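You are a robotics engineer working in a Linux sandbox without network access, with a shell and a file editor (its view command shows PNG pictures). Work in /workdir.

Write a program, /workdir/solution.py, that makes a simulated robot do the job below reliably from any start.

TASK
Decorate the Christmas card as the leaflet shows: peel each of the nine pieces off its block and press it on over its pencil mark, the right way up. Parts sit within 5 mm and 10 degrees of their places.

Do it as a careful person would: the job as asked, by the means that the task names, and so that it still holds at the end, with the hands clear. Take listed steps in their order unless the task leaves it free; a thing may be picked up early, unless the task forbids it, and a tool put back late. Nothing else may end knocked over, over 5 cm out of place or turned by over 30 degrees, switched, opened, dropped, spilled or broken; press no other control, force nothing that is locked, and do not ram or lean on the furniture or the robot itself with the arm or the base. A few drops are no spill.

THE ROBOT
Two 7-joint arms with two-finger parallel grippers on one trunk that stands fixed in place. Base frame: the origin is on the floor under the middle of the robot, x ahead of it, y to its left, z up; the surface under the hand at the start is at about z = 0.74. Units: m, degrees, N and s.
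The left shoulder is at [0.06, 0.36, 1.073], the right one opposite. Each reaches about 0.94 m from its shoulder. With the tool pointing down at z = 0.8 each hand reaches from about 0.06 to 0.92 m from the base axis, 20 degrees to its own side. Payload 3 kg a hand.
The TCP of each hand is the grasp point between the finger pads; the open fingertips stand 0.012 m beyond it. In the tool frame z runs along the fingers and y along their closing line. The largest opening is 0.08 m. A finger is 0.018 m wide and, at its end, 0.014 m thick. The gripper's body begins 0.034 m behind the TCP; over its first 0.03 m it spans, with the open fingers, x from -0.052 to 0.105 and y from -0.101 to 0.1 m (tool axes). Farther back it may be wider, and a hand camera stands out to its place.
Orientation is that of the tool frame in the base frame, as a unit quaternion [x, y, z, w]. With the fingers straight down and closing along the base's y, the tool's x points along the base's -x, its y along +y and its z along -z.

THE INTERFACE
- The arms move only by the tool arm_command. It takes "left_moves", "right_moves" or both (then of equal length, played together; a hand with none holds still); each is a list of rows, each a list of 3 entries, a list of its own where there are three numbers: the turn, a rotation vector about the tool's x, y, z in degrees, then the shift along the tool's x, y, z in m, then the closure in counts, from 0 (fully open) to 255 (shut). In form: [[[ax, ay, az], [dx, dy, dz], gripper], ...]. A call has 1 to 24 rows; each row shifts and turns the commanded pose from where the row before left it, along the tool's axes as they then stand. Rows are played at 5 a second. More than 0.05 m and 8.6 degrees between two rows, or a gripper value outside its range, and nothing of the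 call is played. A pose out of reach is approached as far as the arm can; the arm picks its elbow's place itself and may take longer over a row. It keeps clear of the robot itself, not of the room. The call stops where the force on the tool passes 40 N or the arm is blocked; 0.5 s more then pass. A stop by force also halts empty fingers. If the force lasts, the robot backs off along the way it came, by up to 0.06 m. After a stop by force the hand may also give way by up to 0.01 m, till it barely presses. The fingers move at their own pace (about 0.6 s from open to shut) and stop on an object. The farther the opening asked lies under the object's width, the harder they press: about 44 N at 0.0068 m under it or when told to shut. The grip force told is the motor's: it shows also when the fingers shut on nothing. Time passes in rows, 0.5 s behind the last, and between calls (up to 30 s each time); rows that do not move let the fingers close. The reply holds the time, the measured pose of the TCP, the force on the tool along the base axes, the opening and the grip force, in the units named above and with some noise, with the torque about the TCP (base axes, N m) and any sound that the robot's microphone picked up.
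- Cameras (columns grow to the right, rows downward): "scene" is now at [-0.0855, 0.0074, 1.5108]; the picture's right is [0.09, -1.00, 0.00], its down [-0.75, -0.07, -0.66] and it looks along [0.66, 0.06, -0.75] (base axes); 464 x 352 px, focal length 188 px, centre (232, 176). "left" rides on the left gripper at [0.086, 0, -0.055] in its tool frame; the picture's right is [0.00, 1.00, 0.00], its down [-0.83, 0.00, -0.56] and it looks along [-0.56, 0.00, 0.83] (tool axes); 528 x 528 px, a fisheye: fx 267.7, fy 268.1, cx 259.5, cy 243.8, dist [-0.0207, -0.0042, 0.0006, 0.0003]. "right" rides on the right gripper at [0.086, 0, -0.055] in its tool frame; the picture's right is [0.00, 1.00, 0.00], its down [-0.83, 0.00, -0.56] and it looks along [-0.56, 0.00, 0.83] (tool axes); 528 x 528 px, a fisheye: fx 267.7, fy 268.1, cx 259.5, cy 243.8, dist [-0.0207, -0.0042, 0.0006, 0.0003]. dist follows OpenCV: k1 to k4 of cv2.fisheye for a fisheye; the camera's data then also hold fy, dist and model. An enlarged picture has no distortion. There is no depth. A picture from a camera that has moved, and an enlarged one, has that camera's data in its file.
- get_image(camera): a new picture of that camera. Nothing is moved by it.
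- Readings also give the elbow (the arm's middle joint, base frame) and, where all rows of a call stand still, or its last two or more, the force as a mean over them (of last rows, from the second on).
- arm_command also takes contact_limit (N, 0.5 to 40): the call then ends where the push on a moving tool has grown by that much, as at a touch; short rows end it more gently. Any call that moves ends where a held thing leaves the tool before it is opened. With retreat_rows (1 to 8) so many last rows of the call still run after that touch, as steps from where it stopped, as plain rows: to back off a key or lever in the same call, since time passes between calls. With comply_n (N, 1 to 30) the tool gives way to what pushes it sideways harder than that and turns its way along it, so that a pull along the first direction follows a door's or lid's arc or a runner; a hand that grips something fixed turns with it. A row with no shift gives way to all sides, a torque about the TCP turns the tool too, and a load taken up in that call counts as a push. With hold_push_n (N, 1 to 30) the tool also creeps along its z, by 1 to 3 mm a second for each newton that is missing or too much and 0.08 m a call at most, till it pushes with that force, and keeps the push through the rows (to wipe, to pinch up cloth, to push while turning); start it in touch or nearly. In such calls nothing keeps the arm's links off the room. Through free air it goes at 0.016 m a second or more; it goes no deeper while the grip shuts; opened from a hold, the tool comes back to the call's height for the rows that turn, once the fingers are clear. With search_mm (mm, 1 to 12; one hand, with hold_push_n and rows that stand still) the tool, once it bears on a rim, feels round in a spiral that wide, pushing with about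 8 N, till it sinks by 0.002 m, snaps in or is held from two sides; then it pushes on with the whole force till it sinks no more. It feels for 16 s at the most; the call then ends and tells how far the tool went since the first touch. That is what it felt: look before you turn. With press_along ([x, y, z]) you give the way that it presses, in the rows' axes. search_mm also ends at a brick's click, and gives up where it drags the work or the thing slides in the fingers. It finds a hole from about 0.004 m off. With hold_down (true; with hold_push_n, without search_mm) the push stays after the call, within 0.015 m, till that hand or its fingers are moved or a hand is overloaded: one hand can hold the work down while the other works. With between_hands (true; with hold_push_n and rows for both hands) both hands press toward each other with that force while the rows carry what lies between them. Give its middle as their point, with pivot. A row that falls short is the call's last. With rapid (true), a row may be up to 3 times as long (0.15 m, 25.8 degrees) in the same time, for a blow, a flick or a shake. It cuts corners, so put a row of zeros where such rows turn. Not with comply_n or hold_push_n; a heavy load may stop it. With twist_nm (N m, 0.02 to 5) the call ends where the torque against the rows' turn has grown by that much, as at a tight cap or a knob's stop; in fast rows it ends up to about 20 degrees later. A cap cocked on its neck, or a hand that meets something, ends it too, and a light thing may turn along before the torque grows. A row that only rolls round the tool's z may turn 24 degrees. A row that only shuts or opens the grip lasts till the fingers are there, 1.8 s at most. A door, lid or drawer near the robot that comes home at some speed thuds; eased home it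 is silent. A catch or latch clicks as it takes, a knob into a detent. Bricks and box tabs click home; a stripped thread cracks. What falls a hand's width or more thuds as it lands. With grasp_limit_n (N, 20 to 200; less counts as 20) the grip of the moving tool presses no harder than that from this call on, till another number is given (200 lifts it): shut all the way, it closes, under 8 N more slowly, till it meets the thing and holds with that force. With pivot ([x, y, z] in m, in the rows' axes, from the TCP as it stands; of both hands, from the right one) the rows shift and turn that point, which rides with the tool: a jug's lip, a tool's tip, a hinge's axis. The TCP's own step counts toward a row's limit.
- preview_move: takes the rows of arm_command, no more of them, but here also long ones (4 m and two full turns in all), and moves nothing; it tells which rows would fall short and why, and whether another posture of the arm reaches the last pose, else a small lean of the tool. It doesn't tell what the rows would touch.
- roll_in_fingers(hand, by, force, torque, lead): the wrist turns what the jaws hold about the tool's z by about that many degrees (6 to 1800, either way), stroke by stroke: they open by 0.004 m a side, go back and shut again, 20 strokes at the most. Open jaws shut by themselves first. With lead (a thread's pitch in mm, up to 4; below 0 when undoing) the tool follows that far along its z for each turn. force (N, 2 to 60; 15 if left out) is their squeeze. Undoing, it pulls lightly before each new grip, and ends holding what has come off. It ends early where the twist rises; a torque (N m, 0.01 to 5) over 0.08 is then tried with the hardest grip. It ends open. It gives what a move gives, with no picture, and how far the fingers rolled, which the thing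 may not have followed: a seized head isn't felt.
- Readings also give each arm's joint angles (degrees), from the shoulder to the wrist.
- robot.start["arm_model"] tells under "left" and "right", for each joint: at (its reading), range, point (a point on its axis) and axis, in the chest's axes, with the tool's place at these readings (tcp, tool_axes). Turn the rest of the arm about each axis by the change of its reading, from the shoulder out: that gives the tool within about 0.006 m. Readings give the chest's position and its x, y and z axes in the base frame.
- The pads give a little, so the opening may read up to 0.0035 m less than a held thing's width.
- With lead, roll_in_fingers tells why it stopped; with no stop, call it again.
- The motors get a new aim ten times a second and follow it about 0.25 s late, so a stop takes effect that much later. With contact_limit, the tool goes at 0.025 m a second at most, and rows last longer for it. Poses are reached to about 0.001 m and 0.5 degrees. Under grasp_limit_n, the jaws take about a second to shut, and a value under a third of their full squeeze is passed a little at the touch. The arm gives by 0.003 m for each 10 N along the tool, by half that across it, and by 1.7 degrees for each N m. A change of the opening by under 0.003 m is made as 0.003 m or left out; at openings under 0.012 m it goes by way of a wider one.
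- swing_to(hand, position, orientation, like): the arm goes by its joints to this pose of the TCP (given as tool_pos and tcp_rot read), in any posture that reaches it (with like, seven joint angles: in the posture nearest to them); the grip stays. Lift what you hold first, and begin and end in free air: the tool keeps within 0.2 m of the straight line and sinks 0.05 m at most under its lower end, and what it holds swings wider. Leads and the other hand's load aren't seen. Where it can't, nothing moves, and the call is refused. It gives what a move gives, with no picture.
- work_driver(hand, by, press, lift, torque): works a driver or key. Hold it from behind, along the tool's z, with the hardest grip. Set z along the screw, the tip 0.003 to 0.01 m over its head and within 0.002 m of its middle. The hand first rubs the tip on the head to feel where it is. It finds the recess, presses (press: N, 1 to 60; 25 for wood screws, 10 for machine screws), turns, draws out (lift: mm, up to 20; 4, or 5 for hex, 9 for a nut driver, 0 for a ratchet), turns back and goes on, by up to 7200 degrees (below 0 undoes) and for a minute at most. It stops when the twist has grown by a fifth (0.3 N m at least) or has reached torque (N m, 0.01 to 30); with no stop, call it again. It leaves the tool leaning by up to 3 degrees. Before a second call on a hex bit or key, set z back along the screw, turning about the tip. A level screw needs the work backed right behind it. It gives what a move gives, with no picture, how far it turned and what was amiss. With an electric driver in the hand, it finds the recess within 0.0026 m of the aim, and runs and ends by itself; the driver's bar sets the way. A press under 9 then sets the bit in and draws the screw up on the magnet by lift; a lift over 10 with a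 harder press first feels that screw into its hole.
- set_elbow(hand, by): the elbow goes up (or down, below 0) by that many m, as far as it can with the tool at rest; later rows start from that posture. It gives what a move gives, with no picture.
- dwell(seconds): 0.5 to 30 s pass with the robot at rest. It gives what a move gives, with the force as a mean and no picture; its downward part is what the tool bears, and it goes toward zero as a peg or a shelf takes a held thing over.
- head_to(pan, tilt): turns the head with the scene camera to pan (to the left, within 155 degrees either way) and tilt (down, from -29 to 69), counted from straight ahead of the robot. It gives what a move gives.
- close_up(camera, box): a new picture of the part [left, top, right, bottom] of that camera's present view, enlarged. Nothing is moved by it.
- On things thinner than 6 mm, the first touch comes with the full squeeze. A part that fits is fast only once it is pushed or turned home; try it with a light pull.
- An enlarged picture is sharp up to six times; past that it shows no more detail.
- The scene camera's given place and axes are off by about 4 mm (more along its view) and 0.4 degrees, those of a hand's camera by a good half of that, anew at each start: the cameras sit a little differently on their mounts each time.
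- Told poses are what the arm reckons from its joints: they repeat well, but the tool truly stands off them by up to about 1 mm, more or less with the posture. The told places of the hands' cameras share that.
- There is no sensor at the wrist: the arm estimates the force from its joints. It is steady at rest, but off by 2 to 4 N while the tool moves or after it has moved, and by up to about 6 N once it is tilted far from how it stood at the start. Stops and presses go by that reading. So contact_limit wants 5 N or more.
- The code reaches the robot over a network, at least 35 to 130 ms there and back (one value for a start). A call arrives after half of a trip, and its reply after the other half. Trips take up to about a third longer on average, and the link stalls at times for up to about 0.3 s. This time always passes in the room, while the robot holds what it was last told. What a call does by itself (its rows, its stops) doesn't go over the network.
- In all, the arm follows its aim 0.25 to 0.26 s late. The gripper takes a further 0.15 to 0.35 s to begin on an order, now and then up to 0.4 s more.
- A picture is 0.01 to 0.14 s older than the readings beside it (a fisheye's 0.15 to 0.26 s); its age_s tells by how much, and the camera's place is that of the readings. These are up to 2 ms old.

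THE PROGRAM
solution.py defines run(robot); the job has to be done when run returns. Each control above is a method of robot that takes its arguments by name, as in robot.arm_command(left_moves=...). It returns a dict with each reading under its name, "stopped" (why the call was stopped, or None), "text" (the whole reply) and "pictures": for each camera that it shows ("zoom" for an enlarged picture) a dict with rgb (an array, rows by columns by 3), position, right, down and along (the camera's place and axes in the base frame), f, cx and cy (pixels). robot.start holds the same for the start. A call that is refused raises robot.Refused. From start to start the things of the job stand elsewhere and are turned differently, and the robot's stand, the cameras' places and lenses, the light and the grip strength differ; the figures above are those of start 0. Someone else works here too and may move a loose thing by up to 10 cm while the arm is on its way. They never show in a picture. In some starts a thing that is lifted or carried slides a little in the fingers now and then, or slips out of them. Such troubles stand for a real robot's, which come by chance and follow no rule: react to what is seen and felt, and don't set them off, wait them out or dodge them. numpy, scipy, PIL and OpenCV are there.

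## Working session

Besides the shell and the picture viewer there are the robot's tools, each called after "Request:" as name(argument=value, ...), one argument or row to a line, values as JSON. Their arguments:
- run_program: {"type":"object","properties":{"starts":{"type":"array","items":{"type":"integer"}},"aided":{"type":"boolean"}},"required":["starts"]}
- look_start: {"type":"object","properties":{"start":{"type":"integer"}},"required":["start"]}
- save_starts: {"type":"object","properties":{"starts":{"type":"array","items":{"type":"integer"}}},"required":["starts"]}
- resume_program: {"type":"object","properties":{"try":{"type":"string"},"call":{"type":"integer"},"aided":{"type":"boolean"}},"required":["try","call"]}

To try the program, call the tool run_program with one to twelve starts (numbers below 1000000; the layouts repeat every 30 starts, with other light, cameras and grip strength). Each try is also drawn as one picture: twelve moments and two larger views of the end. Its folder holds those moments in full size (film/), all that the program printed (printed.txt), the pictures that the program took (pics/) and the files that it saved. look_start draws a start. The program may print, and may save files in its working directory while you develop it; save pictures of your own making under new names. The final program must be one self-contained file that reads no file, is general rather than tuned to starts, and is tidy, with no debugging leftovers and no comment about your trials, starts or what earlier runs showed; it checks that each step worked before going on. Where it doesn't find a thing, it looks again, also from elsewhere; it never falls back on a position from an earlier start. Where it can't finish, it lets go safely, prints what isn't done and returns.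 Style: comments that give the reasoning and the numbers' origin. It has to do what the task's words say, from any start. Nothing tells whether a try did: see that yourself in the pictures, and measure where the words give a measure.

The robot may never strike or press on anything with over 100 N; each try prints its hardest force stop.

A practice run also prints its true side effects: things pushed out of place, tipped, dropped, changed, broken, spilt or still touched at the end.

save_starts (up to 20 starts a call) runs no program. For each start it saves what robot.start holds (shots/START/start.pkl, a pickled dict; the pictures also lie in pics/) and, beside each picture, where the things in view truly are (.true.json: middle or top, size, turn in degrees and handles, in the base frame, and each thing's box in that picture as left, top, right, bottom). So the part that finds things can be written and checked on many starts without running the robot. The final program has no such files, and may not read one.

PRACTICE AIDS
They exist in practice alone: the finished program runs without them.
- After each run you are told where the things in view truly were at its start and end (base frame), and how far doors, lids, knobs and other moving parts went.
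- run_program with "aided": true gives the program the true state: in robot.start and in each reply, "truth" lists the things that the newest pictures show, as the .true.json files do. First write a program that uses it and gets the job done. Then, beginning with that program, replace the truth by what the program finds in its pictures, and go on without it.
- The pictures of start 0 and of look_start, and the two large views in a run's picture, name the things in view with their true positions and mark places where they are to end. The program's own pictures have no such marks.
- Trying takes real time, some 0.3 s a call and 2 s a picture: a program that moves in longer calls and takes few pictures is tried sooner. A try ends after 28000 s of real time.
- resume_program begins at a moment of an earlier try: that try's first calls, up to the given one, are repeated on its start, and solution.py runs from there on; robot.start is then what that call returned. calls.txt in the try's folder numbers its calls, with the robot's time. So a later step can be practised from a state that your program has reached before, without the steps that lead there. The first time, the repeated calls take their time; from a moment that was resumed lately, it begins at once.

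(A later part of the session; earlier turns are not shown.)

```bash
cd /workdir; cat mk.sh; wc -l src/*.py dev.py exp_pull.py; cat src/a_head.py src/b_vision.py
```

```text
#!/bin/bash
cd /workdir; cat src/a_head.py src/b_vision.py src/c_piece.py src/d_motion.py src/e_job.py > vis.py
cat vis.py "$@" > solution.py
  158 src/a_head.py
  211 src/b_vision.py
  140 src/c_piece.py
   79 src/d_motion.py
  359 src/e_job.py
   65 dev.py
   22 exp_pull.py
 1034 total
"""Decorates the Christmas card: peels nine pieces off their blocks and presses them on their pencil marks.

1. Find the card, touch it once with each hand for its height, and fit each hand camera's mount to
   three views of the card's border.
2. Read the pencil marks off the card. Find the pieces on the board by the marks' outlines and keep a
   top view of each, by which it is known again later: on its block, in the fingers or where it fell.
3. In the leaflet's order: look, grip by the edges, peel, hover over the mark, measure piece and card in
   one picture, set down, press on with the fingertips, and look whether it sits right.
4. Check the whole card and redo what is off.

A pose is (x, y, z, yaw): metres in the base frame and degrees. Yaw 0 is the right way up as the robot
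sees it, so a thing's own x runs up the card and its own y to the left.
"""
from dataclasses import dataclass

import cv2
import numpy as np
from scipy import ndimage, optimize
from scipy.spatial.transform import Rotation

MM = 1e-3

# The kit, measured in top views and by touch.
CARD_HALF = np.array([84.5, 59.0]) * MM     # the cream field inside the red border
BORDER = 4.5 * MM                           # the red border
PLINTH_HALF = np.array([118, 95]) * MM      # the dark plinth that the card lies on
BOARD_END = 180 * MM                        # from the card to the middle of the blocks on either side
BLOCK_TOP = -2 * MM                         # the blocks' tops and the plinth, from the card's face
BOARD_TOP = -11 * MM                        # the teal board, from the card's face
MARK_INSET = 2.1 * MM                       # from the inside of a pencil line to the piece's edge
OUTLINE_CELL = 0.25 * MM                    # a third of a pencil line's width
PATTERN_CELL = 0.5 * MM                     # a hand camera's pixel at 0.13 m

# The hand, from the robot's description.
TIP = 12 * MM                               # fingertips beyond the TCP
FINGER = np.array([18, 14.7]) * MM          # a fingertip's width, and its thickness with the pad
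CAMERA = np.array([86, 0, -55]) * MM        # hand camera in the tool frame
CAMERA_TO_TOOL = np.array([[0, -0.83, -0.56], [1, 0, 0], [0, -0.56, 0.83]])
DOWN = np.diag([-1.0, 1.0, -1.0])           # fingers down, closing along y: hand yaw 0
WIDE = 80 * MM
REACH = 0.78                                # level, from the shoulder, with the fingers down at the table

# Where to look for the card first: all that both hands reach, 0.02 m over the table's 0.74.
TABLE, TABLE_HALF = np.array([0.55, 0, 0.761, 0]), (0.35, 0.45)

# How to work.
LOW, WHOLE_CARD, HIGH = 0.13, 0.165, 0.2    # camera heights for the longest piece, the card, an end of the board
CLEAR = 16 * MM             # over the card: 6 mm over the tallest piece
CARRY_STEP = 35 * MM        # a row with a piece in the fingers
GRIP = 20                   # N, the lightest grip there is
RELEASE = 4 * MM            # the opening reads about 1.3 mm short, and 3 mm is its smallest change
PRESS_DEPTH = 5 * MM        # the arm gives about 1 mm for 2.3 N, so this is a thumb's press of 11 N
PRESS_FORCE = 7             # N that have to show for it; the reading is off by up to 4 N
GOOD_SHIFT, GOOD_TURN = 4 * MM, 8   # the task's 5 mm and 10 degrees, less the error of a sighting
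ATTEMPTS = 8
# Correlations. A piece in plain view scores over 0.85, and anything else under 0.65.
ROUGH_MATCH, MATCH, SURE_MATCH = 0.45, 0.72, 0.85


@dataclass(frozen=True)
class Kind:
    """One sort of piece. Sizes are in mm, up the card and across it."""
    name: str
    size: tuple
    height: float
    grip_yaw: float         # 0 closes the fingers across the card, 90 along it: where the neighbours leave room
    grip_up: float = 0      # grip point, mm up from the middle
    tip_rise: float = 0.5   # fingertips, mm over the underside: low for a full hold, yet off the card
    paint: str = ""         # plain pieces are told by this colour, printed ones by their print
    mark: tuple = None      # size of the mark's outline, if it is not the piece's
    bias: tuple = (0, 0)    # mm to the left and degrees off the mark, to make room for a finger


# The twig is held on two of its lobes. The gap between it and the small cone is 16.8 mm, and a finger
# that lets go needs 16.7 mm, so both give way a little, well inside the 5 mm and 10 degrees allowed.
TWIG = Kind("fir twig", (97, 29), 3.5, 0, grip_up=-5, bias=(1.0, 2.0))
GARLAND = Kind("holly garland", (24, 96), 3.5, 90)
LARGE_CONE = Kind("large pine cone", (54, 40), 3.5, 90)
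SMALL_CONE = Kind("small pine cone", (35, 27), 3.5, 0, bias=(-1.5, 0))
STRIP = Kind("greeting strip", (16, 62), 3.5, 0)
# The bow is held high by its loops, so that the finger passes over the end of the strip.
BOW = Kind("ribbon bow", (28, 40), 10, 0, grip_up=3, tip_rise=5, paint="red", mark=(16, 30))
# A jewel is a dome: the fingers ride up on it unless they meet its very rim.
RED_JEWEL = Kind("red jewel", (12, 12), 6, 90, tip_rise=0, paint="red")
GOLD_JEWEL = Kind("gold jewel", (12, 12), 6, 90, tip_rise=0, paint="gold")
# The leaflet's order; its jewels run red, gold, red from the top of the card. The large cone goes on
# before the small one because a finger needs the small one's place.
LEAFLET = (TWIG, GARLAND, LARGE_CONE, SMALL_CONE, STRIP, BOW, RED_JEWEL, GOLD_JEWEL, RED_JEWEL)
# The bow's mark is only its glue pad. This is the left half of its outline from above, in mm.
BOW_HALF = ((11.5, 0), (10, 4), (14, 20), (1, 20), (3, 5), (-8.5, 15.5), (-14, 8), (1, 0))


# ---------------------------------------------------------------- plane geometry

def turn(yaw):
    c, s = np.cos(np.radians(yaw)), np.sin(np.radians(yaw))
    return np.array([[c, -s, 0], [s, c, 0], [0, 0, 1]])


def wrap(angle, period=360):
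    return (angle + period / 2) % period - period / 2


def to_base(pose, local):
    """Base-frame places of points given as (x, y) in the frame of a pose."""
    return np.asarray(local) @ turn(pose[3])[:, :2].T + pose[:3]


def to_local(pose, points):
    return (np.asarray(points)[..., :2] - pose[:2]) @ turn(pose[3])[:2, :2]


def compose(pose, inner):
    """The base-frame pose of `inner`, which is given in the frame of `pose`."""
    return np.append(to_base(pose, inner[:2]) + [0, 0, inner[2]], pose[3] + inner[3])


def relative(pose, other):
    """The pose `other` in the frame of `pose`."""
    return np.array([*to_local(pose, other), other[2] - pose[2], wrap(other[3] - pose[3])])


def at_height(pose, z):
    return np.array([pose[0], pose[1], z, pose[3]])


def distance(a, b):
    return float(np.hypot(*(np.asarray(a)[:2] - np.asarray(b)[:2])))


def grid(half, cell):
    """(x, y) of the cells of a centred map; its rows run along x, its columns along y."""
    nx, ny = np.ceil(np.broadcast_to(half, 2) / cell).astype(int)
    return np.stack(np.meshgrid(np.arange(-nx, nx + 1), np.arange(-ny, ny + 1), indexing="ij"), -1) * cell


def sample(values, cell, local):
    """A centred map's values at the given (x, y); zero outside it."""
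    index = np.moveaxis(np.asarray(local) / cell + (np.array(values.shape) - 1) / 2, -1, 0)
    return ndimage.map_coordinates(values.astype(np.float32), index, order=1)


def grown(mask, cell, by):
    """The mask grown by a distance, or shrunk by a negative one."""
    if by < 0:
        return ndimage.distance_transform_edt(mask) * cell > -by
    return ndimage.distance_transform_edt(~mask) * cell <= by


def regions(mask, cell, smallest, largest):
    """The mask's connected regions within these areas, their holes filled."""
    labels, _ = ndimage.label(mask)
    for number, box in enumerate(ndimage.find_objects(labels), 1):
        part = ndimage.binary_fill_holes(labels[box] == number)
        if smallest < part.sum() * cell ** 2 < largest:
            region = np.zeros_like(mask)
            region[box] = part
            yield region


# ---------------------------------------------------------------- pictures

class Picture:
    """A picture with its camera; `mount` corrects the told camera pose and `white` the colour cast."""

    def __init__(self, data, opening=None, mount=np.zeros(6), white=np.ones(3)):
        self.data, self.opening = data, opening
        self.rgb = np.asarray(data["rgb"], np.float32) / np.float32(white)
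        self.origin, self.axes = self.mounted(mount)

    def mounted(self, mount):
        axes = np.column_stack([self.data[key] for key in ("right", "down", "along")])
        return self.data["position"] + axes @ mount[:3], axes @ Rotation.from_rotvec(mount[3:]).as_matrix()

    def colours(self, points):
        """Colours at an (n, m) array of base-frame points, and which of them the camera can see."""
        rays = (points - self.origin) @ self.axes
        radius = np.hypot(rays[..., 0], rays[..., 1]) + 1e-12
        angle = np.arctan2(radius, rays[..., 2])
        seen = angle < np.radians(59)               # the fisheye's image circle ends at 62 degrees
        angle = np.minimum(angle, 1.2)
        if self.data.get("model") == "fisheye":
            spread = angle * (1 + sum(k * angle ** (2 * i + 2) for i, k in enumerate(self.data["dist"])))
        else:
            spread = np.tan(angle)
        u = self.data["cx"] + self.data["f"] * spread * rays[..., 0] / radius
        v = self.data["cy"] + self.data.get("fy", self.data["f"]) * spread * rays[..., 1] / radius
        seen &= (u > 1) & (v > 1) & (u < self.rgb.shape[1] - 2) & (v < self.rgb.shape[0] - 2)
        if self.opening is not None:
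            # Where each ray crosses the fingers' front face tells whether a finger or the palm hides it.
            tool = rays @ CAMERA_TO_TOOL.T
            crossing = CAMERA + tool * ((CAMERA[0] - FINGER[0] / 2) / np.maximum(-tool[..., :1], 1e-6))
            aside, depth = np.abs(crossing[..., 1]) - self.opening / 2, crossing[..., 2]
            finger = (depth < TIP + 3 * MM) & (aside > -MM) & (aside < 18 * MM + 0.8 * np.maximum(-depth, 0))
            seen &= ~((tool[..., 0] < 0) & (finger | (depth < -20 * MM)))
        rgb = cv2.remap(self.rgb, u.astype(np.float32), v.astype(np.float32), cv2.INTER_LINEAR)
        return rgb, seen

    def top_view(self, pose, half, cell):
        """The level plane through the pose as a centred map in the pose's frame."""
        return self.colours(to_base(pose, grid(half, cell)))


def log_ratio(rgb, a, b):
    """Log ratio of two channels: shade does not change it. The offset calms the grain in the dark."""
    return np.log((rgb[..., a] + 6) / (rgb[..., b] + 6))


def ramp(values, low, high):
    return np.clip((values - low) / (high - low), 0, 1)


def painted(rgb, paint):
    """0 to 1 for how red or gold a colour is. With the card as white, log(r/g) is about 1 on red paint
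    and under 0.4 on the wood, and log(g/b) over 1 on gold and under 0.5 on the wood and the blocks."""
    redness = log_ratio(rgb, 0, 1)
    if paint == "red":
        return ramp(redness, 0.35, 0.75)
    return ramp(log_ratio(rgb, 1, 2), 0.45, 0.85) * ramp(redness, -0.05, 0.1)


def print_detail(rgb, seen, cell):
    """The 1 to 5 mm detail of the log brightness, which the hand's soft shadows leave alone."""
    def blur(size):
        return (cv2.GaussianBlur(brightness * weight, (0, 0), size / cell)
                / (cv2.GaussianBlur(weight, (0, 0), size / cell) + 1e-6))
    brightness, weight = np.log(rgb.mean(-1) + 8), seen.astype(np.float32)
    return (blur(0.6 * MM) - blur(2.5 * MM)) * weight


def search(values, pattern, weight, pattern_cell, cell, yaws, allowed=None):
    """Best place of a pattern in a centred map by normalised correlation: its pose there, and its score."""
    values = values.astype(np.float32)
    reach = np.linalg.norm(grid(np.array(weight.shape) // 2, 1)[weight > 0], axis=-1).max() * pattern_cell
    cells, best = grid(reach, cell), (None, -1.0)
    places = grid(np.array(values.shape) // 2, 1) * cell
    for yaw in yaws:
        local = cells @ turn(yaw)[:2, :2]
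        mask, turned = sample(weight, pattern_cell, local), sample(pattern, pattern_cell, local)
        turned = turned - np.average(turned, weights=mask)
        product, total, squares = (cv2.filter2D(image, -1, kernel.astype(np.float32), borderType=cv2.BORDER_CONSTANT)
                                   for image, kernel in ((values, turned * mask), (values, mask), (values ** 2, mask)))
        energy = np.sum(mask * turned ** 2)
        # The floor keeps the grain of a blank surface from scoring like the real thing.
        score = product / np.sqrt(np.maximum(squares - total ** 2 / mask.sum(), 0.1 * energy) * energy)
        if allowed is not None:
            score = np.where(allowed, score, -1)
        index = np.unravel_index(np.argmax(score), score.shape)
        if score[index] > best[1]:
            best = np.array([*places[index], 0, yaw]), float(score[index])
    return best


# ---------------------------------------------------------------- the card

def spot_card(picture, around, half):
    """Rough pose and score of the most card-like thing near a pose: a bright field on a dark plinth."""
    cell = 3 * MM
    rgb, seen = picture.top_view(around, half, cell)
    if not seen.any():
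        return around, 0.0
    brightness = np.log(rgb[..., 1] + 8)
    brightness = (brightness - np.median(brightness[seen])) * seen
    field = np.all(np.abs(grid(PLINTH_HALF, cell)) < CARD_HALF, axis=-1).astype(float)
    pose, score = search(brightness, field, np.ones_like(field), cell, cell, np.arange(-88, 90, 4.0))
    return compose(around, pose), score


def border_points(picture, card, reach):
    """Where the cream field meets the red border, looked for within `reach` of where the pose puts it.

    Gives the points, the outward normals of their sides in the card's frame, and the normals of all the
    places where a point should have been found.
    """
    step = 0.25 * MM
    offsets = np.arange(-reach - 3 * MM, reach + 3 * MM, step)
    normals = np.repeat([[1, 0], [-1, 0], [0, 1], [0, -1]], 40, axis=0)
    along = np.tile(np.linspace(-0.94, 0.94, 40), 4)[:, None]
    feet = (normals + along * normals[:, ::-1]) * CARD_HALF
    rgb, seen = picture.colours(to_base(card, feet[:, None] + offsets[:, None] * normals[:, None]))
    fall = -ndimage.gaussian_filter1d(rgb[..., 1], 0.6 * MM / step, axis=1, order=1)
    redness = ndimage.uniform_filter1d(log_ratio(rgb, 0, 1), 6, axis=1)
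    lag = int(2 * MM / step)    # the middle of the 4.5 mm border
    clear = ndimage.minimum_filter1d(seen, 2 * lag + 1, axis=1) & (np.abs(offsets) < reach)
    fall *= clear & (np.roll(redness, -lag, axis=1) - np.roll(redness, lag, axis=1) > 0.25)
    peak = np.argmax(fall, axis=1)
    expected, found = clear[:, len(offsets) // 2], fall.max(axis=1) > 0
    points = to_base(card, feet + offsets[peak][:, None] * normals)
    return points[found], normals[found], normals[expected]


def border_misses(card, points, normals):
    return np.sum(to_local(card, points) * normals - CARD_HALF * np.abs(normals), axis=1)


def fit_card(picture, guess, free_height=False):
    """The card's pose from its border, starting within 10 mm of the truth; None if it is not there."""
    card = np.array(guess, float)
    free = [0, 1, 2, 3] if free_height else [0, 1, 3]
    for reach in (12 * MM, 6 * MM, 3 * MM):
        points, normals, expected = border_points(picture, card, reach)
        if len(points) < 15:
            return None
        rays = points - picture.origin

        def misses(values):
            card[free] = values
            on_plane = picture.origin + rays * ((card[2] - picture.origin[2]) / rays[:, 2:])
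            return border_misses(card, on_plane, normals)
        fit = optimize.least_squares(misses, card[free], x_scale=np.array([MM, MM, MM, 1])[free],
                                     loss="soft_l1", f_scale=0.3 * MM)
        good = np.abs(misses(fit.x)) < 1.5 * MM
    # Both directions have to be pinned by a fair share of the border that is in view.
    pinned = np.abs(normals[good]).sum(axis=0)
    return card if np.all(pinned >= np.maximum(4, 0.25 * np.abs(expected).sum(axis=0))) else None


def fit_mount(views, card_z):
    """The camera's error on its mount from (picture, rough card pose) pairs taken at several hand yaws.

    Gives the error (shift and turn in the camera's axes), the card's pose and the rms miss of the fit.
    """
    sightings = []
    for picture, card in views:
        points, normals, _ = border_points(picture, card, 2 * MM)
        sightings.append((picture, (points - picture.origin) @ picture.axes, normals))
    spread = np.array([2.5 * MM] * 3 + [np.radians(0.25)] * 3)     # as the robot's description gives it

    def misses(values):
        card, result = np.insert(values[6:], 2, card_z), []
        for picture, rays, normals in sightings:
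            origin, axes = picture.mounted(values[:6])
            rays = rays @ axes.T
            result.append(border_misses(card, origin + rays * ((card_z - origin[2]) / rays[:, 2:]), normals))
        return np.concatenate(result + [values[:6] / spread * MM])
    start = np.concatenate([np.zeros(6), np.delete(views[0][1], 2)])
    fit = optimize.least_squares(misses, start, x_scale=[*spread, MM, MM, 1], loss="soft_l1", f_scale=0.5 * MM)
    return fit.x[:6], np.insert(fit.x[6:], 2, card_z), float(np.sqrt(np.mean(fit.fun ** 2)))


def read_marks(pictures, card):
    """For each step of the leaflet: its mark's middle on the card and the outline of its piece as a
    centred map of OUTLINE_CELL. None unless all nine are found."""
    cell = OUTLINE_CELL
    lines, weights = 0, 1e-9
    for picture in pictures:
        rgb, seen = picture.top_view(card, CARD_HALF, cell)
        # The card's green print hardly shows in the green channel. Near views count for more.
        line = cv2.morphologyEx(np.log(rgb[..., 1] + 8), cv2.MORPH_BLACKHAT, np.ones((15, 15)))
        weight = seen / np.linalg.norm(to_base(card, grid(CARD_HALF, cell)) - picture.origin, axis=-1) ** 6
        lines, weights = lines + line * weight, weights + weight
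    lines = lines / weights
    for share in (0.4, 0.3, 0.5, 0.2):      # of a pencil line's depth; the lines cover about 4 % of the card
        outlines = []
        for inside in regions(lines < share * np.percentile(lines, 98), cell, 30 * MM ** 2, 3000 * MM ** 2):
            outline = grown(inside, cell, MARK_INSET)
            cells = grid(CARD_HALF, cell)[outline]
            middle, size = (cells.max(axis=0) + cells.min(axis=0)) / 2, np.ptp(cells, axis=0)
            outlines.append((middle, size, sample(outline, cell, grid(size / 2 + 5 * MM, cell) + middle) > 0.5))
        outlines.sort(key=lambda found: -found[0][0])
        marks = []
        for kind in LEAFLET:
            fits = [np.abs(size / MM - (kind.mark or kind.size)).max() < 4 for _, size, _ in outlines]
            if any(fits):
                middle, _, outline = outlines.pop(fits.index(True))
                marks.append((middle, outline))
        if len(marks) == len(LEAFLET):
            return marks
    return None
```

```bash
cd /workdir; cat src/c_piece.py src/d_motion.py
```

```text
# ---------------------------------------------------------------- the pieces

def off_teal(rgb, seen, cell):
    """0 on the teal board and 1 on anything warmer, with the dark green inside a pale rim closed."""
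    warmth = cv2.GaussianBlur(log_ratio(rgb, 0, 2), (0, 0), 0.8)
    teal = seen & (log_ratio(rgb, 0, 1) < -0.15) & (warmth < -0.15)
    if teal.sum() < 100:
        return np.ones(seen.shape)
    values = np.where(seen, ramp(warmth / np.median(warmth[teal]), 0.7, 0.2), 1)
    for region in regions(values > 0.5, cell, 50 * MM ** 2, 3000 * MM ** 2):
        values[ndimage.binary_erosion(region, iterations=round(MM / cell))] = 1
    return values


def inside(outline, pose, points):
    return sample(outline, OUTLINE_CELL, to_local(pose, points)) > 0.5


def best_of(matches):
    return max(matches, key=lambda match: match[1])


class Piece:
    """One step of the leaflet: what the piece looks like, where it is and where it belongs.

    A piece's pose is that of the middle of its underside. `mark`, `block` and `place` are such poses in
    the card's frame, so that they follow when the board is moved.
    """

    def __init__(self, kind, middle, outline):
        self.kind, self.mark = kind, np.array([*middle, 0, 0])
        self.block = self.place = self.hand = None
        self.pressed = self.learnt = False
        self.pad = outline      # the sticky part, which its block is cut to
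        if kind is BOW:
            corners = np.vstack([BOW_HALF, np.array(BOW_HALF[::-1]) * [1, -1]]) * MM / OUTLINE_CELL
            outline = np.zeros(grid(25 * MM, OUTLINE_CELL).shape[:2], np.uint8)
            cv2.fillPoly(outline, [np.round(corners[:, ::-1] + len(outline) // 2).astype(np.int32)], 1)
        self.outline = outline > 0
        cells = grid(np.array(outline.shape) // 2, 1) * OUTLINE_CELL
        self.rim = cells[self.outline & ~ndimage.binary_erosion(self.outline)]
        self.round = kind.size[0] == kind.size[1]
        # A print lies on the top face. A raised piece is measured by its near edges, at its foot.
        self.face = 0.5 * MM if kind.paint else kind.height * MM
        # Until a print is learnt, the pattern is the silhouette with a margin round it. That cannot tell
        # a strip from one turned half round, but the kit lays its pieces out more or less upright.
        self.cells = grid(np.array(kind.size) / 2 * MM + 4 * MM, PATTERN_CELL)
        self.silhouette = sample(self.outline, OUTLINE_CELL, self.cells) > 0.5
        self.pattern = cv2.GaussianBlur(self.silhouette.astype(np.float32), (0, 0), 0.7 * MM / PATTERN_CELL)
        self.weight = grown(self.silhouette, PATTERN_CELL, 3 * MM)
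        self.look = self.paint_look if kind.paint else off_teal
        self.ways = (0, 180) if kind is BOW else (0,)

    def learn(self, picture, pose):
        """Keeps the print as seen at this pose, clear of the edge, where the background would mix in."""
        rgb, seen = picture.colours(to_base(pose + [0, 0, self.face, 0], self.cells))
        self.pattern = print_detail(rgb, seen, PATTERN_CELL)
        self.weight = grown(self.silhouette, PATTERN_CELL, -1.5 * MM) & seen
        self.look, self.ways, self.learnt = print_detail, (0, 180), True

    def paint_look(self, rgb, seen, cell):
        return cv2.GaussianBlur(painted(rgb, self.kind.paint).astype(np.float32), (0, 0), 0.5 * MM / cell) * seen

    def usual_yaw(self):
        return self.hand.handy(self.kind.grip_yaw)

    def width(self, grip):
        """The width between the pads for a hand pose given in the piece's frame."""
        rim = to_local(grip, self.rim)
        return float(np.ptp(rim[np.abs(rim[:, 0]) < FINGER[0] / 2, 1]))

    def in_place(self):
        off = relative(self.mark, self.place)
        return np.linalg.norm(off[:3]) < GOOD_SHIFT and (self.round or abs(off[3]) < GOOD_TURN)

    def done(self):
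        return self.pressed and self.place is not None and self.in_place()

    def telling(self, picture, pose):
        """The pattern's cells that count from this camera: not what a raised piece's body may cover
        behind its foot, nor its top, where the light glints."""
        if not self.kind.paint:
            return self.weight
        lean = to_local(pose, picture.origin) * self.kind.height * MM / (pose[2] - picture.origin[2])
        body = np.any([sample(self.silhouette, PATTERN_CELL, self.cells - share * lean) > 0.5
                       for share in (0.25, 0.5, 0.75, 1)], axis=0)
        top = sample(grown(self.silhouette, PATTERN_CELL, -2.5 * MM), PATTERN_CELL, self.cells - 0.9 * lean) > 0.5
        return self.weight & (self.silhouette | ~body) & ~top

    def find(self, picture, around, reach, swing, avoid=()):
        """The piece's pose within `reach` and `swing` degrees of a pose, and the score of the match.

        `avoid` lists (piece, pose) of the other pieces, which a mere colour or shape could be taken for.
        """
        cell, radius = MM, np.linalg.norm(self.rim, axis=1).max()
        half = reach + radius + 6 * MM
        places = grid(half, cell)
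        allowed = np.linalg.norm(places, axis=-1) <= reach
        for other, pose in () if self.learnt else avoid:
            allowed &= ~inside(other.outline, pose, to_base(around, places))
        # Steps of yaw that move the piece's ends by 2.5 mm, about the grain of a print.
        steps = 0 if self.round else int(np.ceil(np.radians(swing) * radius / (2.5 * MM)))
        values = self.look(*picture.top_view(around + [0, 0, self.face, 0], half, cell), cell)
        pose, _ = search(values, self.pattern, self.telling(picture, around), PATTERN_CELL, cell,
                         np.linspace(-swing, swing, 2 * steps + 1) if steps else [0], allowed)
        return (around, 0.0) if pose is None else self.refine(picture, compose(around, pose))

    def refine(self, picture, pose):
        """Fits the pose closely. A print's perspective also gives its height and lets it be tilted."""
        plane = pose + [0, 0, self.face, 0]
        rgb, seen = picture.top_view(plane, self.cells[-1, -1] + 10 * MM, PATTERN_CELL)
        values = self.look(rgb, seen, PATTERN_CELL)
        used = self.telling(picture, pose) & (sample(seen, PATTERN_CELL, self.cells) > 0.5)
        if used.sum() < 0.25 * self.weight.sum():
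            return pose, 0.0
        points = np.column_stack([self.cells[used], np.zeros(used.sum())])
        eye = np.append(to_local(plane, picture.origin), picture.origin[2] - plane[2])

        def normalised(v):
            return (v - v.mean()) / (np.linalg.norm(v - v.mean()) + 1e-9)
        wanted = normalised(self.pattern[used])
        free = [0, 1] if self.round else [0, 1, 2, 3, 4, 5] if self.learnt else [0, 1, 5]
        change = np.zeros(6)    # shift in mm and turn in degrees

        def misses(trial):
            change[free] = trial
            rays = Rotation.from_rotvec(change[3:], degrees=True).apply(points) + change[:3] * MM - eye
            on_plane = (eye - rays * (eye[2] / rays[:, 2:]))[:, :2]
            # A weak pull toward level and the expected height settles what the picture leaves open.
            return np.append(normalised(sample(values, PATTERN_CELL, on_plane)) - wanted,
                             change[2:5] * [0.02, 0.005, 0.005])

        def slopes(trial):
            here = misses(trial)
            return np.column_stack([(misses(trial + nudge) - here) / 0.05 for nudge in 0.05 * np.eye(len(free))])
        fit = optimize.least_squares(misses, np.zeros(len(free)), slopes, xtol=1e-3, ftol=1e-3, max_nfev=20)
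        score = 1 - np.sum(misses(fit.x)[:-3] ** 2) / 2
        return compose(pose, np.append(change[:3] * MM, change[5])), float(score)


# ---------------------------------------------------------------- the hands

class Trouble(Exception):
    """The job cannot go on."""


class Missed(Exception):
    """A step did not work; look again and retry."""


class Hand:
    """One arm. Its pose is the measured one of the point between the fingertips."""

    def __init__(self, robot, name):
        self.robot, self.name = robot, name
        self.side = 1 if name == "left" else -1
        self.outward = -90 * self.side      # the yaw that puts the camera on the hand's own side
        self.mid_yaw = -55 * self.side      # the middle of the wrist's range
        self.shoulder = np.array([0.06, 0.36 * self.side])
        self.tip, self.mount, self.white = TIP, np.zeros(6), np.ones(3)
        self.closure = 0
        self.read(robot.start)

    def read(self, reply):
        self.rotation = Rotation.from_quat(reply[self.name + "_tcp_rot"]).as_matrix()
        ahead = -self.rotation[:, 0]
        yaw = self.mid_yaw + wrap(np.degrees(np.arctan2(ahead[1], ahead[0])) - self.mid_yaw)
        self.pose = np.append(reply[self.name + "_tool_pos"], yaw) - [0, 0, self.tip, 0]
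        self.opening, self.push = reply[self.name + "_grip_width"], reply[self.name + "_force"][2]
        # Squeezing, yet kept open: the narrowest piece is 12 mm wide.
        self.holding = reply[self.name + "_finger_force"] > GRIP / 2 and self.opening > 6 * MM

    def handy(self, yaw):
        """Of the two yaws with the same closing line, the one nearer the middle of the wrist's range."""
        return self.mid_yaw + wrap(yaw - self.mid_yaw, 180)

    def picture(self):
        data = self.robot.get_image(camera=self.name)["pictures"][self.name]
        return Picture(data, self.opening, self.mount, self.white)


def held_pose(hand, grip):
    return compose(hand.pose, relative(grip, np.zeros(4)))


class Path:
    """Rows for one hand. They start from the measured pose, so that no error adds up from call to call."""

    def __init__(self, hand):
        self.hand, self.rows = hand, []
        self.pose, self.rotation, self.closure = hand.pose, hand.rotation, hand.closure

    def to(self, pose, step=45 * MM, opening=None):
        """A straight line, in rows under the limits of 0.05 m and 8.6 degrees; it also takes out any lean."""
        if opening is not None:
            self.closure = int(round(255 * np.clip(1 - opening / WIDE, 0, 1)))
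        lean = Rotation.from_matrix(DOWN @ turn(-self.pose[3]) @ self.rotation).as_rotvec(degrees=True)
        start, change = self.pose, pose - self.pose
        count = int(np.ceil(max(1, np.linalg.norm(change[:3]) / step, np.linalg.norm([change[3], *lean]) / 8.3)))
        for share in np.arange(1, count + 1) / count:
            goal = start + share * change
            rotation = turn(goal[3]) @ DOWN @ Rotation.from_rotvec(lean * (1 - share), degrees=True).as_matrix()
            self.rows.append([Rotation.from_matrix(self.rotation.T @ rotation).as_rotvec(degrees=True).tolist(),
                              (self.rotation.T @ (goal - self.pose)[:3]).tolist(), self.closure])
            self.pose, self.rotation = goal, rotation
        return self

    def height(self, z, step=45 * MM):
        return self.to(at_height(self.pose, z), step)

    def rise(self, z):
        return self.height(z) if self.pose[2] < z - 2 * MM else self

    def hold(self, rows=1, opening=None):
        for _ in range(rows):
            self.to(self.pose, opening=opening)
        return self
```

```bash
cd /workdir; cat src/e_job.py
```

```text
# ---------------------------------------------------------------- the job

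class Job:
    def __init__(self, robot):
        self.robot = robot
        self.hands = [Hand(robot, "right"), Hand(robot, "left")]
        self.card, self.card_seen, self.pieces = TABLE, False, []

    # Moving and looking

    def play(self, path, **options):
        """Plays a path while the other hand makes room. False if a force or a slip stopped it."""
        paths = [path] + [self.way_to_park(hand) for hand in self.hands
                          if hand is not path.hand and distance(hand.pose, self.parking(hand)) > 30 * MM]
        count = max(len(each.rows) for each in paths)
        for each in paths:
            each.hold(count - len(each.rows))
        for first in range(0, count, 24):
            moves = {each.hand.name + "_moves": each.rows[first:first + 24] for each in paths}
            reply = self.robot.arm_command(**moves, **options)
            for each in paths:
                each.hand.read(reply)
            if reply["stopped"]:
                return False
        path.hand.closure = path.closure
        return True

    def parking(self, hand):
        """Over the board's end; not close to the shoulder, where the elbow would swing out toward the wall."""
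        return np.array([max(self.card[0], 0.52), self.card[1] + 0.3 * hand.side, self.card[2] + 0.1, hand.pose[3]])

    def way_to_park(self, hand):
        return Path(hand).rise(self.card[2] + CLEAR).to(self.parking(hand))

    def travel(self, hand, pose, opening):
        """Goes to a pose at or over the clear height and lets the arm settle, as a picture is 0.2 s old.
        Fingers that hold a piece stay shut; empty ones are freed of the grip limit, which slows them."""
        path = Path(hand).rise(self.card[2] + CLEAR)
        if hand.holding:
            return self.play(path.to(pose, CARRY_STEP).hold())
        return self.play(path.to(pose, opening=opening).hold(), grasp_limit_n=200)

    def look_at(self, hand, spot, height, yaw):
        """A picture from that high over a spot. The camera looks ahead, so it stands a little short of it."""
        pose = compose(np.append(spot[:2], [self.card[2], yaw]),
                       [CAMERA[0] - 0.2 * height, 0, height + CAMERA[2] - TIP, 0])
        pose[:2] = hand.shoulder + (pose[:2] - hand.shoulder) * min(1, REACH / distance(pose, hand.shoulder))
        self.travel(hand, pose, WIDE)
        return hand.picture()

    def let_go(self, hand):
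        """Lowers whatever is still held till it touches, and opens."""
        if hand.holding:
            self.play(Path(hand).height(self.card[2] + BOARD_TOP - 3 * MM, 5 * MM), contact_limit=6)
            self.play(Path(hand).hold(opening=hand.opening + RELEASE))

    # The card

    def card_guesses(self, hand):
        """Where the card may be: as last seen or as the first pictures show, then as the head sees it."""
        def spotted(pictures):
            spots = [spot_card(Picture(data), at_height(TABLE, self.card[2]), TABLE_HALF) for data in pictures]
            return [pose for pose, score in sorted(spots, key=lambda spot: -spot[1]) if score > ROUGH_MATCH]
        yield from [self.card] if self.card_seen else spotted(self.robot.start["pictures"].values())
        for pan in (0, 30, -30):
            self.play(self.way_to_park(hand))
            self.robot.head_to(pan=pan, tilt=50)
            yield from spotted([self.robot.get_image(camera="scene")["pictures"]["scene"]])

    def find_card(self, hand):
        """Finds the card afresh and gives the picture of it. Its height is kept from the first time."""
        for guess in self.card_guesses(hand):
            picture = self.look_at(hand, guess, HIGH, 0)
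            card = fit_card(picture, spot_card(picture, guess, 0.22)[0], free_height=not self.pieces)
            if card is not None:
                self.card, self.card_seen = at_height(card, self.card[2] if self.card_seen else card[2]), True
                return picture
        raise Trouble("the card is nowhere to be seen")

    def follow_card(self, picture):
        """Takes the card's pose from a picture near it. False if it is not about where it was."""
        card = fit_card(picture, self.card)
        if card is not None:
            self.card = card
        return card is not None

    def feel_card(self, hand):
        """Sets the hand's height scale by touching the bare card, till two touches agree."""
        self.travel(hand, np.append(self.card[:3] + [0, 0, CLEAR], 0), 30 * MM)
        touches = []
        while len(touches) < 2 or abs(touches[-1] - touches[-2]) > 0.5 * MM:
            if len(touches) == 5 or self.play(Path(hand).height(self.card[2] - 15 * MM, 2 * MM), contact_limit=6):
                raise Trouble(f"the {hand.name} hand does not feel the card")
            touches.append(hand.pose[2])
            self.play(Path(hand).height(hand.pose[2] + 3 * MM))
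        error = np.mean(touches[-2:]) - self.card[2]
        hand.tip, hand.pose = hand.tip + error, hand.pose - [0, 0, error, 0]

    def calibrate(self, hand):
        """Fits the hand's height, its camera's mount and its white to the card; gives the pictures used."""
        for _ in range(3):
            pictures = [self.find_card(hand)]
            self.feel_card(hand)
            pictures += [self.look_at(hand, self.card, LOW, hand.outward / 2),
                         self.look_at(hand, self.card, WHOLE_CARD, hand.outward)]
            views = [(picture, fit_card(picture, self.card, free_height=True)) for picture in pictures]
            if any(card is None for _, card in views):
                continue
            mount, card, miss = fit_mount(views, self.card[2])
            if miss < 0.5 * MM:     # pictures of a card at rest fit to 0.2 mm
                rgb, seen = Picture(pictures[-1].data, WIDE, mount).top_view(card, CARD_HALF, MM)
                white = np.median(rgb[seen], axis=0)
                self.card, hand.mount, hand.white = card, mount, white / white.mean()
                return [Picture(picture.data, WIDE, hand.mount, hand.white) for picture in pictures]
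        raise Trouble(f"the {hand.name} camera's pictures of the card do not agree")

    # Finding the pieces

    def others(self, piece):
        return [(other, compose(self.card, other.place)) for other in self.pieces
                if other is not piece and other.place is not None]

    def floor(self, points, piece):
        """The height of the highest thing under these points, this piece apart."""
        local = np.abs(to_local(self.card, points))
        heights = [BOARD_TOP]
        heights += [BLOCK_TOP] * np.all(local < PLINTH_HALF, axis=-1).any()
        heights += [0] * np.all(local < CARD_HALF + BORDER, axis=-1).any()
        heights += [BLOCK_TOP for each in self.pieces
                    if each.block is not None and inside(each.pad, compose(self.card, each.block), points).any()]
        heights += [other.place[2] + other.kind.height * MM for other, pose in self.others(piece)
                    if inside(other.outline, pose, points).any()]
        return self.card[2] + max(heights)

    def end_of_board(self, hand):
        return compose(self.card, [0, BOARD_END * hand.side, BLOCK_TOP, 0])

    def scan(self, piece, picture, spot, reach):
        """The best match round a spot at any turn. A piece that may have fallen is tried at every level."""
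        levels = [BLOCK_TOP] if piece.block is None else [BLOCK_TOP, (BLOCK_TOP + BOARD_TOP) / 2, BOARD_TOP]
        return best_of(piece.find(picture, np.append(spot[:2], self.card[2:] + [level, way]), reach, 90,
                                  self.others(piece)) for level in levels for way in piece.ways)

    def sight(self, piece):
        """Looks straight down where the piece should be and notes where it is. Gives the picture, or None."""
        picture = self.look_at(piece.hand, compose(self.card, piece.place), LOW, piece.usual_yaw())
        if np.all(np.abs(piece.place[:2]) < CARD_HALF) and not self.follow_card(picture):
            return None
        expected = compose(self.card, piece.place)
        pose, score = piece.find(picture, expected, 10 * MM, 15, self.others(piece))
        if score < SURE_MATCH:
            pose, score = best_of([(pose, score), self.scan(piece, picture, expected, 60 * MM)])
        if score < MATCH:
            return None
        # It rests on what is under its middle, unless its print's size shows that it leans on something.
        floor = self.floor(pose[None], piece)
        if piece.block is not None and not (piece.learnt and abs(pose[2] - floor) > 3 * MM):
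            pose[2] = floor
        piece.place = relative(self.card, pose)
        return picture

    def locate(self, piece):
        """Finds a piece where it should be, else where the board has gone, else anywhere on the board.
        Gives the picture of it, or None."""
        picture = self.sight(piece)
        if picture is None:
            self.find_card(piece.hand)
            picture = self.sight(piece)
        spots = [compose(self.card, piece.place), self.end_of_board(piece.hand), self.card]
        while picture is None and spots:
            spot = spots.pop(0)
            pose, score = self.scan(piece, self.look_at(piece.hand, spot, HIGH, piece.hand.outward), spot, 0.16)
            if score > ROUGH_MATCH:
                piece.place = relative(self.card, pose)
                picture = self.sight(piece)
        if picture is None:
            piece.place = None
        return picture

    def survey(self):
        """Finds every piece on its block, gives it to the hand on that side and learns its print."""
        for shift in (0, -60 * MM, 60 * MM):
            missing = [piece for piece in self.pieces if piece.block is None]
            if not missing:
                return
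            views = {hand: self.look_at(hand, self.end_of_board(hand) + [shift, 0, 0, 0], HIGH, hand.outward)
                     for hand in self.hands[::-1]}
            for piece in missing:
                found = {hand: self.scan(piece, view, self.end_of_board(hand), 0.14) for hand, view in views.items()}
                piece.hand = max(found, key=lambda hand: found[hand][1])
                pose, score = found[piece.hand]
                piece.place = relative(self.card, pose) if score > ROUGH_MATCH else None
            for piece in sorted(missing, key=lambda piece: (piece.hand.side, abs(piece.usual_yaw()) < 45)):
                picture = None if piece.place is None else self.locate(piece)
                piece.block = piece.place
                if picture is not None and not piece.kind.paint:
                    piece.learn(picture, compose(self.card, piece.place))

    # Putting a piece on. A grip is the hand's pose in the piece's frame.

    def choose_grip(self, piece):
        """The usual grip with the widest play, unless something stands where a finger would go."""
        kind, rest, options = piece.kind, compose(self.card, piece.place), []
        for extra in (0, 90, 45, 135) if piece.round else (0, 90):
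            # Of the two ways round, the one that keeps the wrist in its range at both ends of the carry.
            halfway = self.card[3] + piece.place[3] / 2
            grip = np.array([kind.grip_up * MM, 0, kind.tip_rise * MM,
                             piece.hand.handy(kind.grip_yaw + extra + halfway) - halfway])
            width = piece.width(grip)
            for opening in width + np.array([14, 8, 4]) * MM:
                feet = grid([FINGER[0] / 2, opening / 2 + FINGER[1]], MM)
                feet = to_base(compose(rest, grip), feet[np.abs(feet[..., 1]) > width / 2 + MM])
                blocked = self.floor(feet, piece) - rest[2] - grip[2]
                if opening <= WIDE:
                    options.append((max(0, round(blocked / MM)), grip, opening))
        return min(options, key=lambda option: option[0])[1:]

    def pick(self, piece):
        """Takes the piece by its edges and gives the grip."""
        hand = piece.hand
        grip, opening = self.choose_grip(piece)
        target = compose(compose(self.card, piece.place), grip)
        self.travel(hand, at_height(target, self.card[2] + CLEAR), opening)
        self.play(Path(hand).to(at_height(target, hand.pose[2] - 4 * MM)).to(target, 5 * MM), contact_limit=8)
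        if distance(hand.pose, target) > 3 * MM or hand.pose[2] > target[2] + 2.5 * MM:
            raise Missed
        self.play(Path(hand).hold(opening=0), grasp_limit_n=GRIP)
        # The pads give by up to 3.5 mm, and the outline is good to about 1 mm.
        if not -4.5 * MM < hand.opening - piece.width(grip) < 2.5 * MM:
            self.play(Path(hand).hold(opening=opening))
            raise Missed
        piece.pressed = False
        return np.append(grip[:3], piece.usual_yaw()) if piece.round else grip

    def goal(self, piece):
        return compose(self.card, piece.mark + [0, piece.kind.bias[0] * MM, 0, piece.kind.bias[1]])

    def carry(self, piece, grip):
        """Peels the piece off, holds it over its mark and gives the picture there.
        It stays low, so that a piece that slips lands face up and close by."""
        hand, start, hover = piece.hand, piece.hand.pose, [0, 0, CLEAR, 0]
        over_mark = compose(self.goal(piece), grip) + hover
        peel = Path(hand).height(start[2] + 4 * MM, 2 * MM).height(over_mark[2], 8 * MM)
        self.play(peel.to(over_mark, CARRY_STEP).hold())
        for _ in range(3):
            if not hand.holding:
                # A slip shows only once the fingers have closed some way, about 60 mm farther on.
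                share = max(0, 1 - 60 * MM / max(distance(hand.pose, start), MM))
                piece.place = piece.place + np.append(share * relative(self.card, hand.pose)[:2]
                                                      - share * relative(self.card, start)[:2], [0, 0])
                raise Missed
            picture = hand.picture()
            if self.follow_card(picture) and distance(hand.pose, compose(self.goal(piece), grip)) < 10 * MM:
                return picture
            self.find_card(hand)
            self.travel(hand, compose(self.goal(piece), grip) + hover, 0)
        raise Trouble(f"the {piece.kind.name} cannot be brought over its mark")

    def true_grip(self, piece, grip, picture):
        """The grip as the picture shows it, for a piece may slide in the fingers. A jewel is too dark
        there to measure, but the fingers centre it."""
        if piece.round:
            return grip
        expected = held_pose(piece.hand, grip)
        pose, score = piece.find(picture, expected, 12 * MM, 15)
        if score < SURE_MATCH and piece.learnt or score < MATCH:
            pose, score = best_of(piece.find(picture, expected + [0, 0, rise * MM, 0], 20 * MM, 70)
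                                  for rise in (0, -4, 4, 8))
        if score < MATCH:
            return grip
        return np.append(to_local(pose, piece.hand.pose), [grip[2], grip[3] + expected[3] - pose[3]])

    def set_down(self, piece, grip):
        """Puts the piece on its mark, pushes it so that the glue takes, eases off and lets go."""
        hand, target = piece.hand, compose(self.goal(piece), grip)
        piece.place = relative(self.card, self.goal(piece))
        path = Path(hand).to(target + [0, 0, 8 * MM, 0], 9 * MM).to(target, 4.5 * MM)
        if not self.play(path.height(target[2] - 3 * MM).hold().to(target).hold(opening=hand.opening + RELEASE)):
            raise Missed

    def press(self, piece):
        """Presses the piece on with the shut fingertips, deeper till the force is there."""
        hand = piece.hand
        spot = compose(compose(self.card, piece.place), [piece.kind.grip_up * MM, 0, piece.kind.height * MM, 0])
        spot[3] = hand.pose[3]
        if distance(hand.pose, spot) > 8 * MM:
            self.travel(hand, at_height(spot, self.card[2] + CLEAR), 0)
        path = Path(hand).height(spot[2] + 4 * MM, 5 * MM).hold(opening=0).height(spot[2] - PRESS_DEPTH, 4.6 * MM)
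        for _ in range(3):
            self.play(path.hold(2), grasp_limit_n=200)
            piece.pressed = hand.push > PRESS_FORCE
            if piece.pressed:
                return
            path = Path(hand).height(hand.pose[2] - 2 * MM)

    def put_on(self, piece):
        """Works on a piece till it is seen pressed on at its mark, wherever it may fall in between."""
        attempts = 0
        while piece.place is not None and self.locate(piece) and not piece.done() and attempts < ATTEMPTS:
            attempts += 1
            try:
                if not piece.in_place():
                    grip = self.pick(piece)
                    picture = self.carry(piece, grip)
                    self.set_down(piece, self.true_grip(piece, grip, picture))
                self.press(piece)
            except Missed:
                pass
            self.let_go(piece.hand)

    def inspect(self):
        """Looks at the whole card, and works again on any piece that seems to have been disturbed."""
        hand = self.hand_at_card()
        picture = self.look_at(hand, self.card, WHOLE_CARD, hand.outward)
        if not self.follow_card(picture):
            picture = self.find_card(hand)
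        for piece, expected in [(piece, compose(self.card, piece.place)) for piece in self.pieces if piece.done()]:
            pose, score = piece.find(picture, expected, 6 * MM, 6)
            if score < MATCH or distance(pose, expected) > 2.5 * MM or abs(pose[3] - expected[3]) > 4:
                piece.pressed = False
                self.put_on(piece)

    # The whole

    def hand_at_card(self):
        return min(self.hands, key=lambda hand: distance(hand.pose, self.card))

    def decorate(self):
        marks = None
        for attempt, hand in enumerate(self.hands * 2):
            if marks is None or attempt < len(self.hands):
                pictures = self.calibrate(hand)
                marks = marks or read_marks(pictures, self.card)
        if marks is None:
            raise Trouble("the pencil marks cannot be read")
        self.pieces = [Piece(kind, *mark) for kind, mark in zip(LEAFLET, marks)]
        self.survey()
        for piece in self.pieces:
            self.put_on(piece)
        self.inspect()

    def leave(self):
        """Puts down whatever is still held and takes both hands clear."""
        for hand in self.hands:
            self.let_go(hand)
        self.play(self.way_to_park(self.hand_at_card()))


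def run(robot):
    job = Job(robot)
    try:
        job.decorate()
    except (Trouble, robot.Refused) as trouble:
        print("Cannot go on:", trouble)
    job.leave()
    undone = [piece.kind for piece in job.pieces if not piece.done()] if job.pieces else LEAFLET
    print("Not done: " + ", ".join(kind.name for kind in undone) if undone else "All nine pieces are on their marks.")
```

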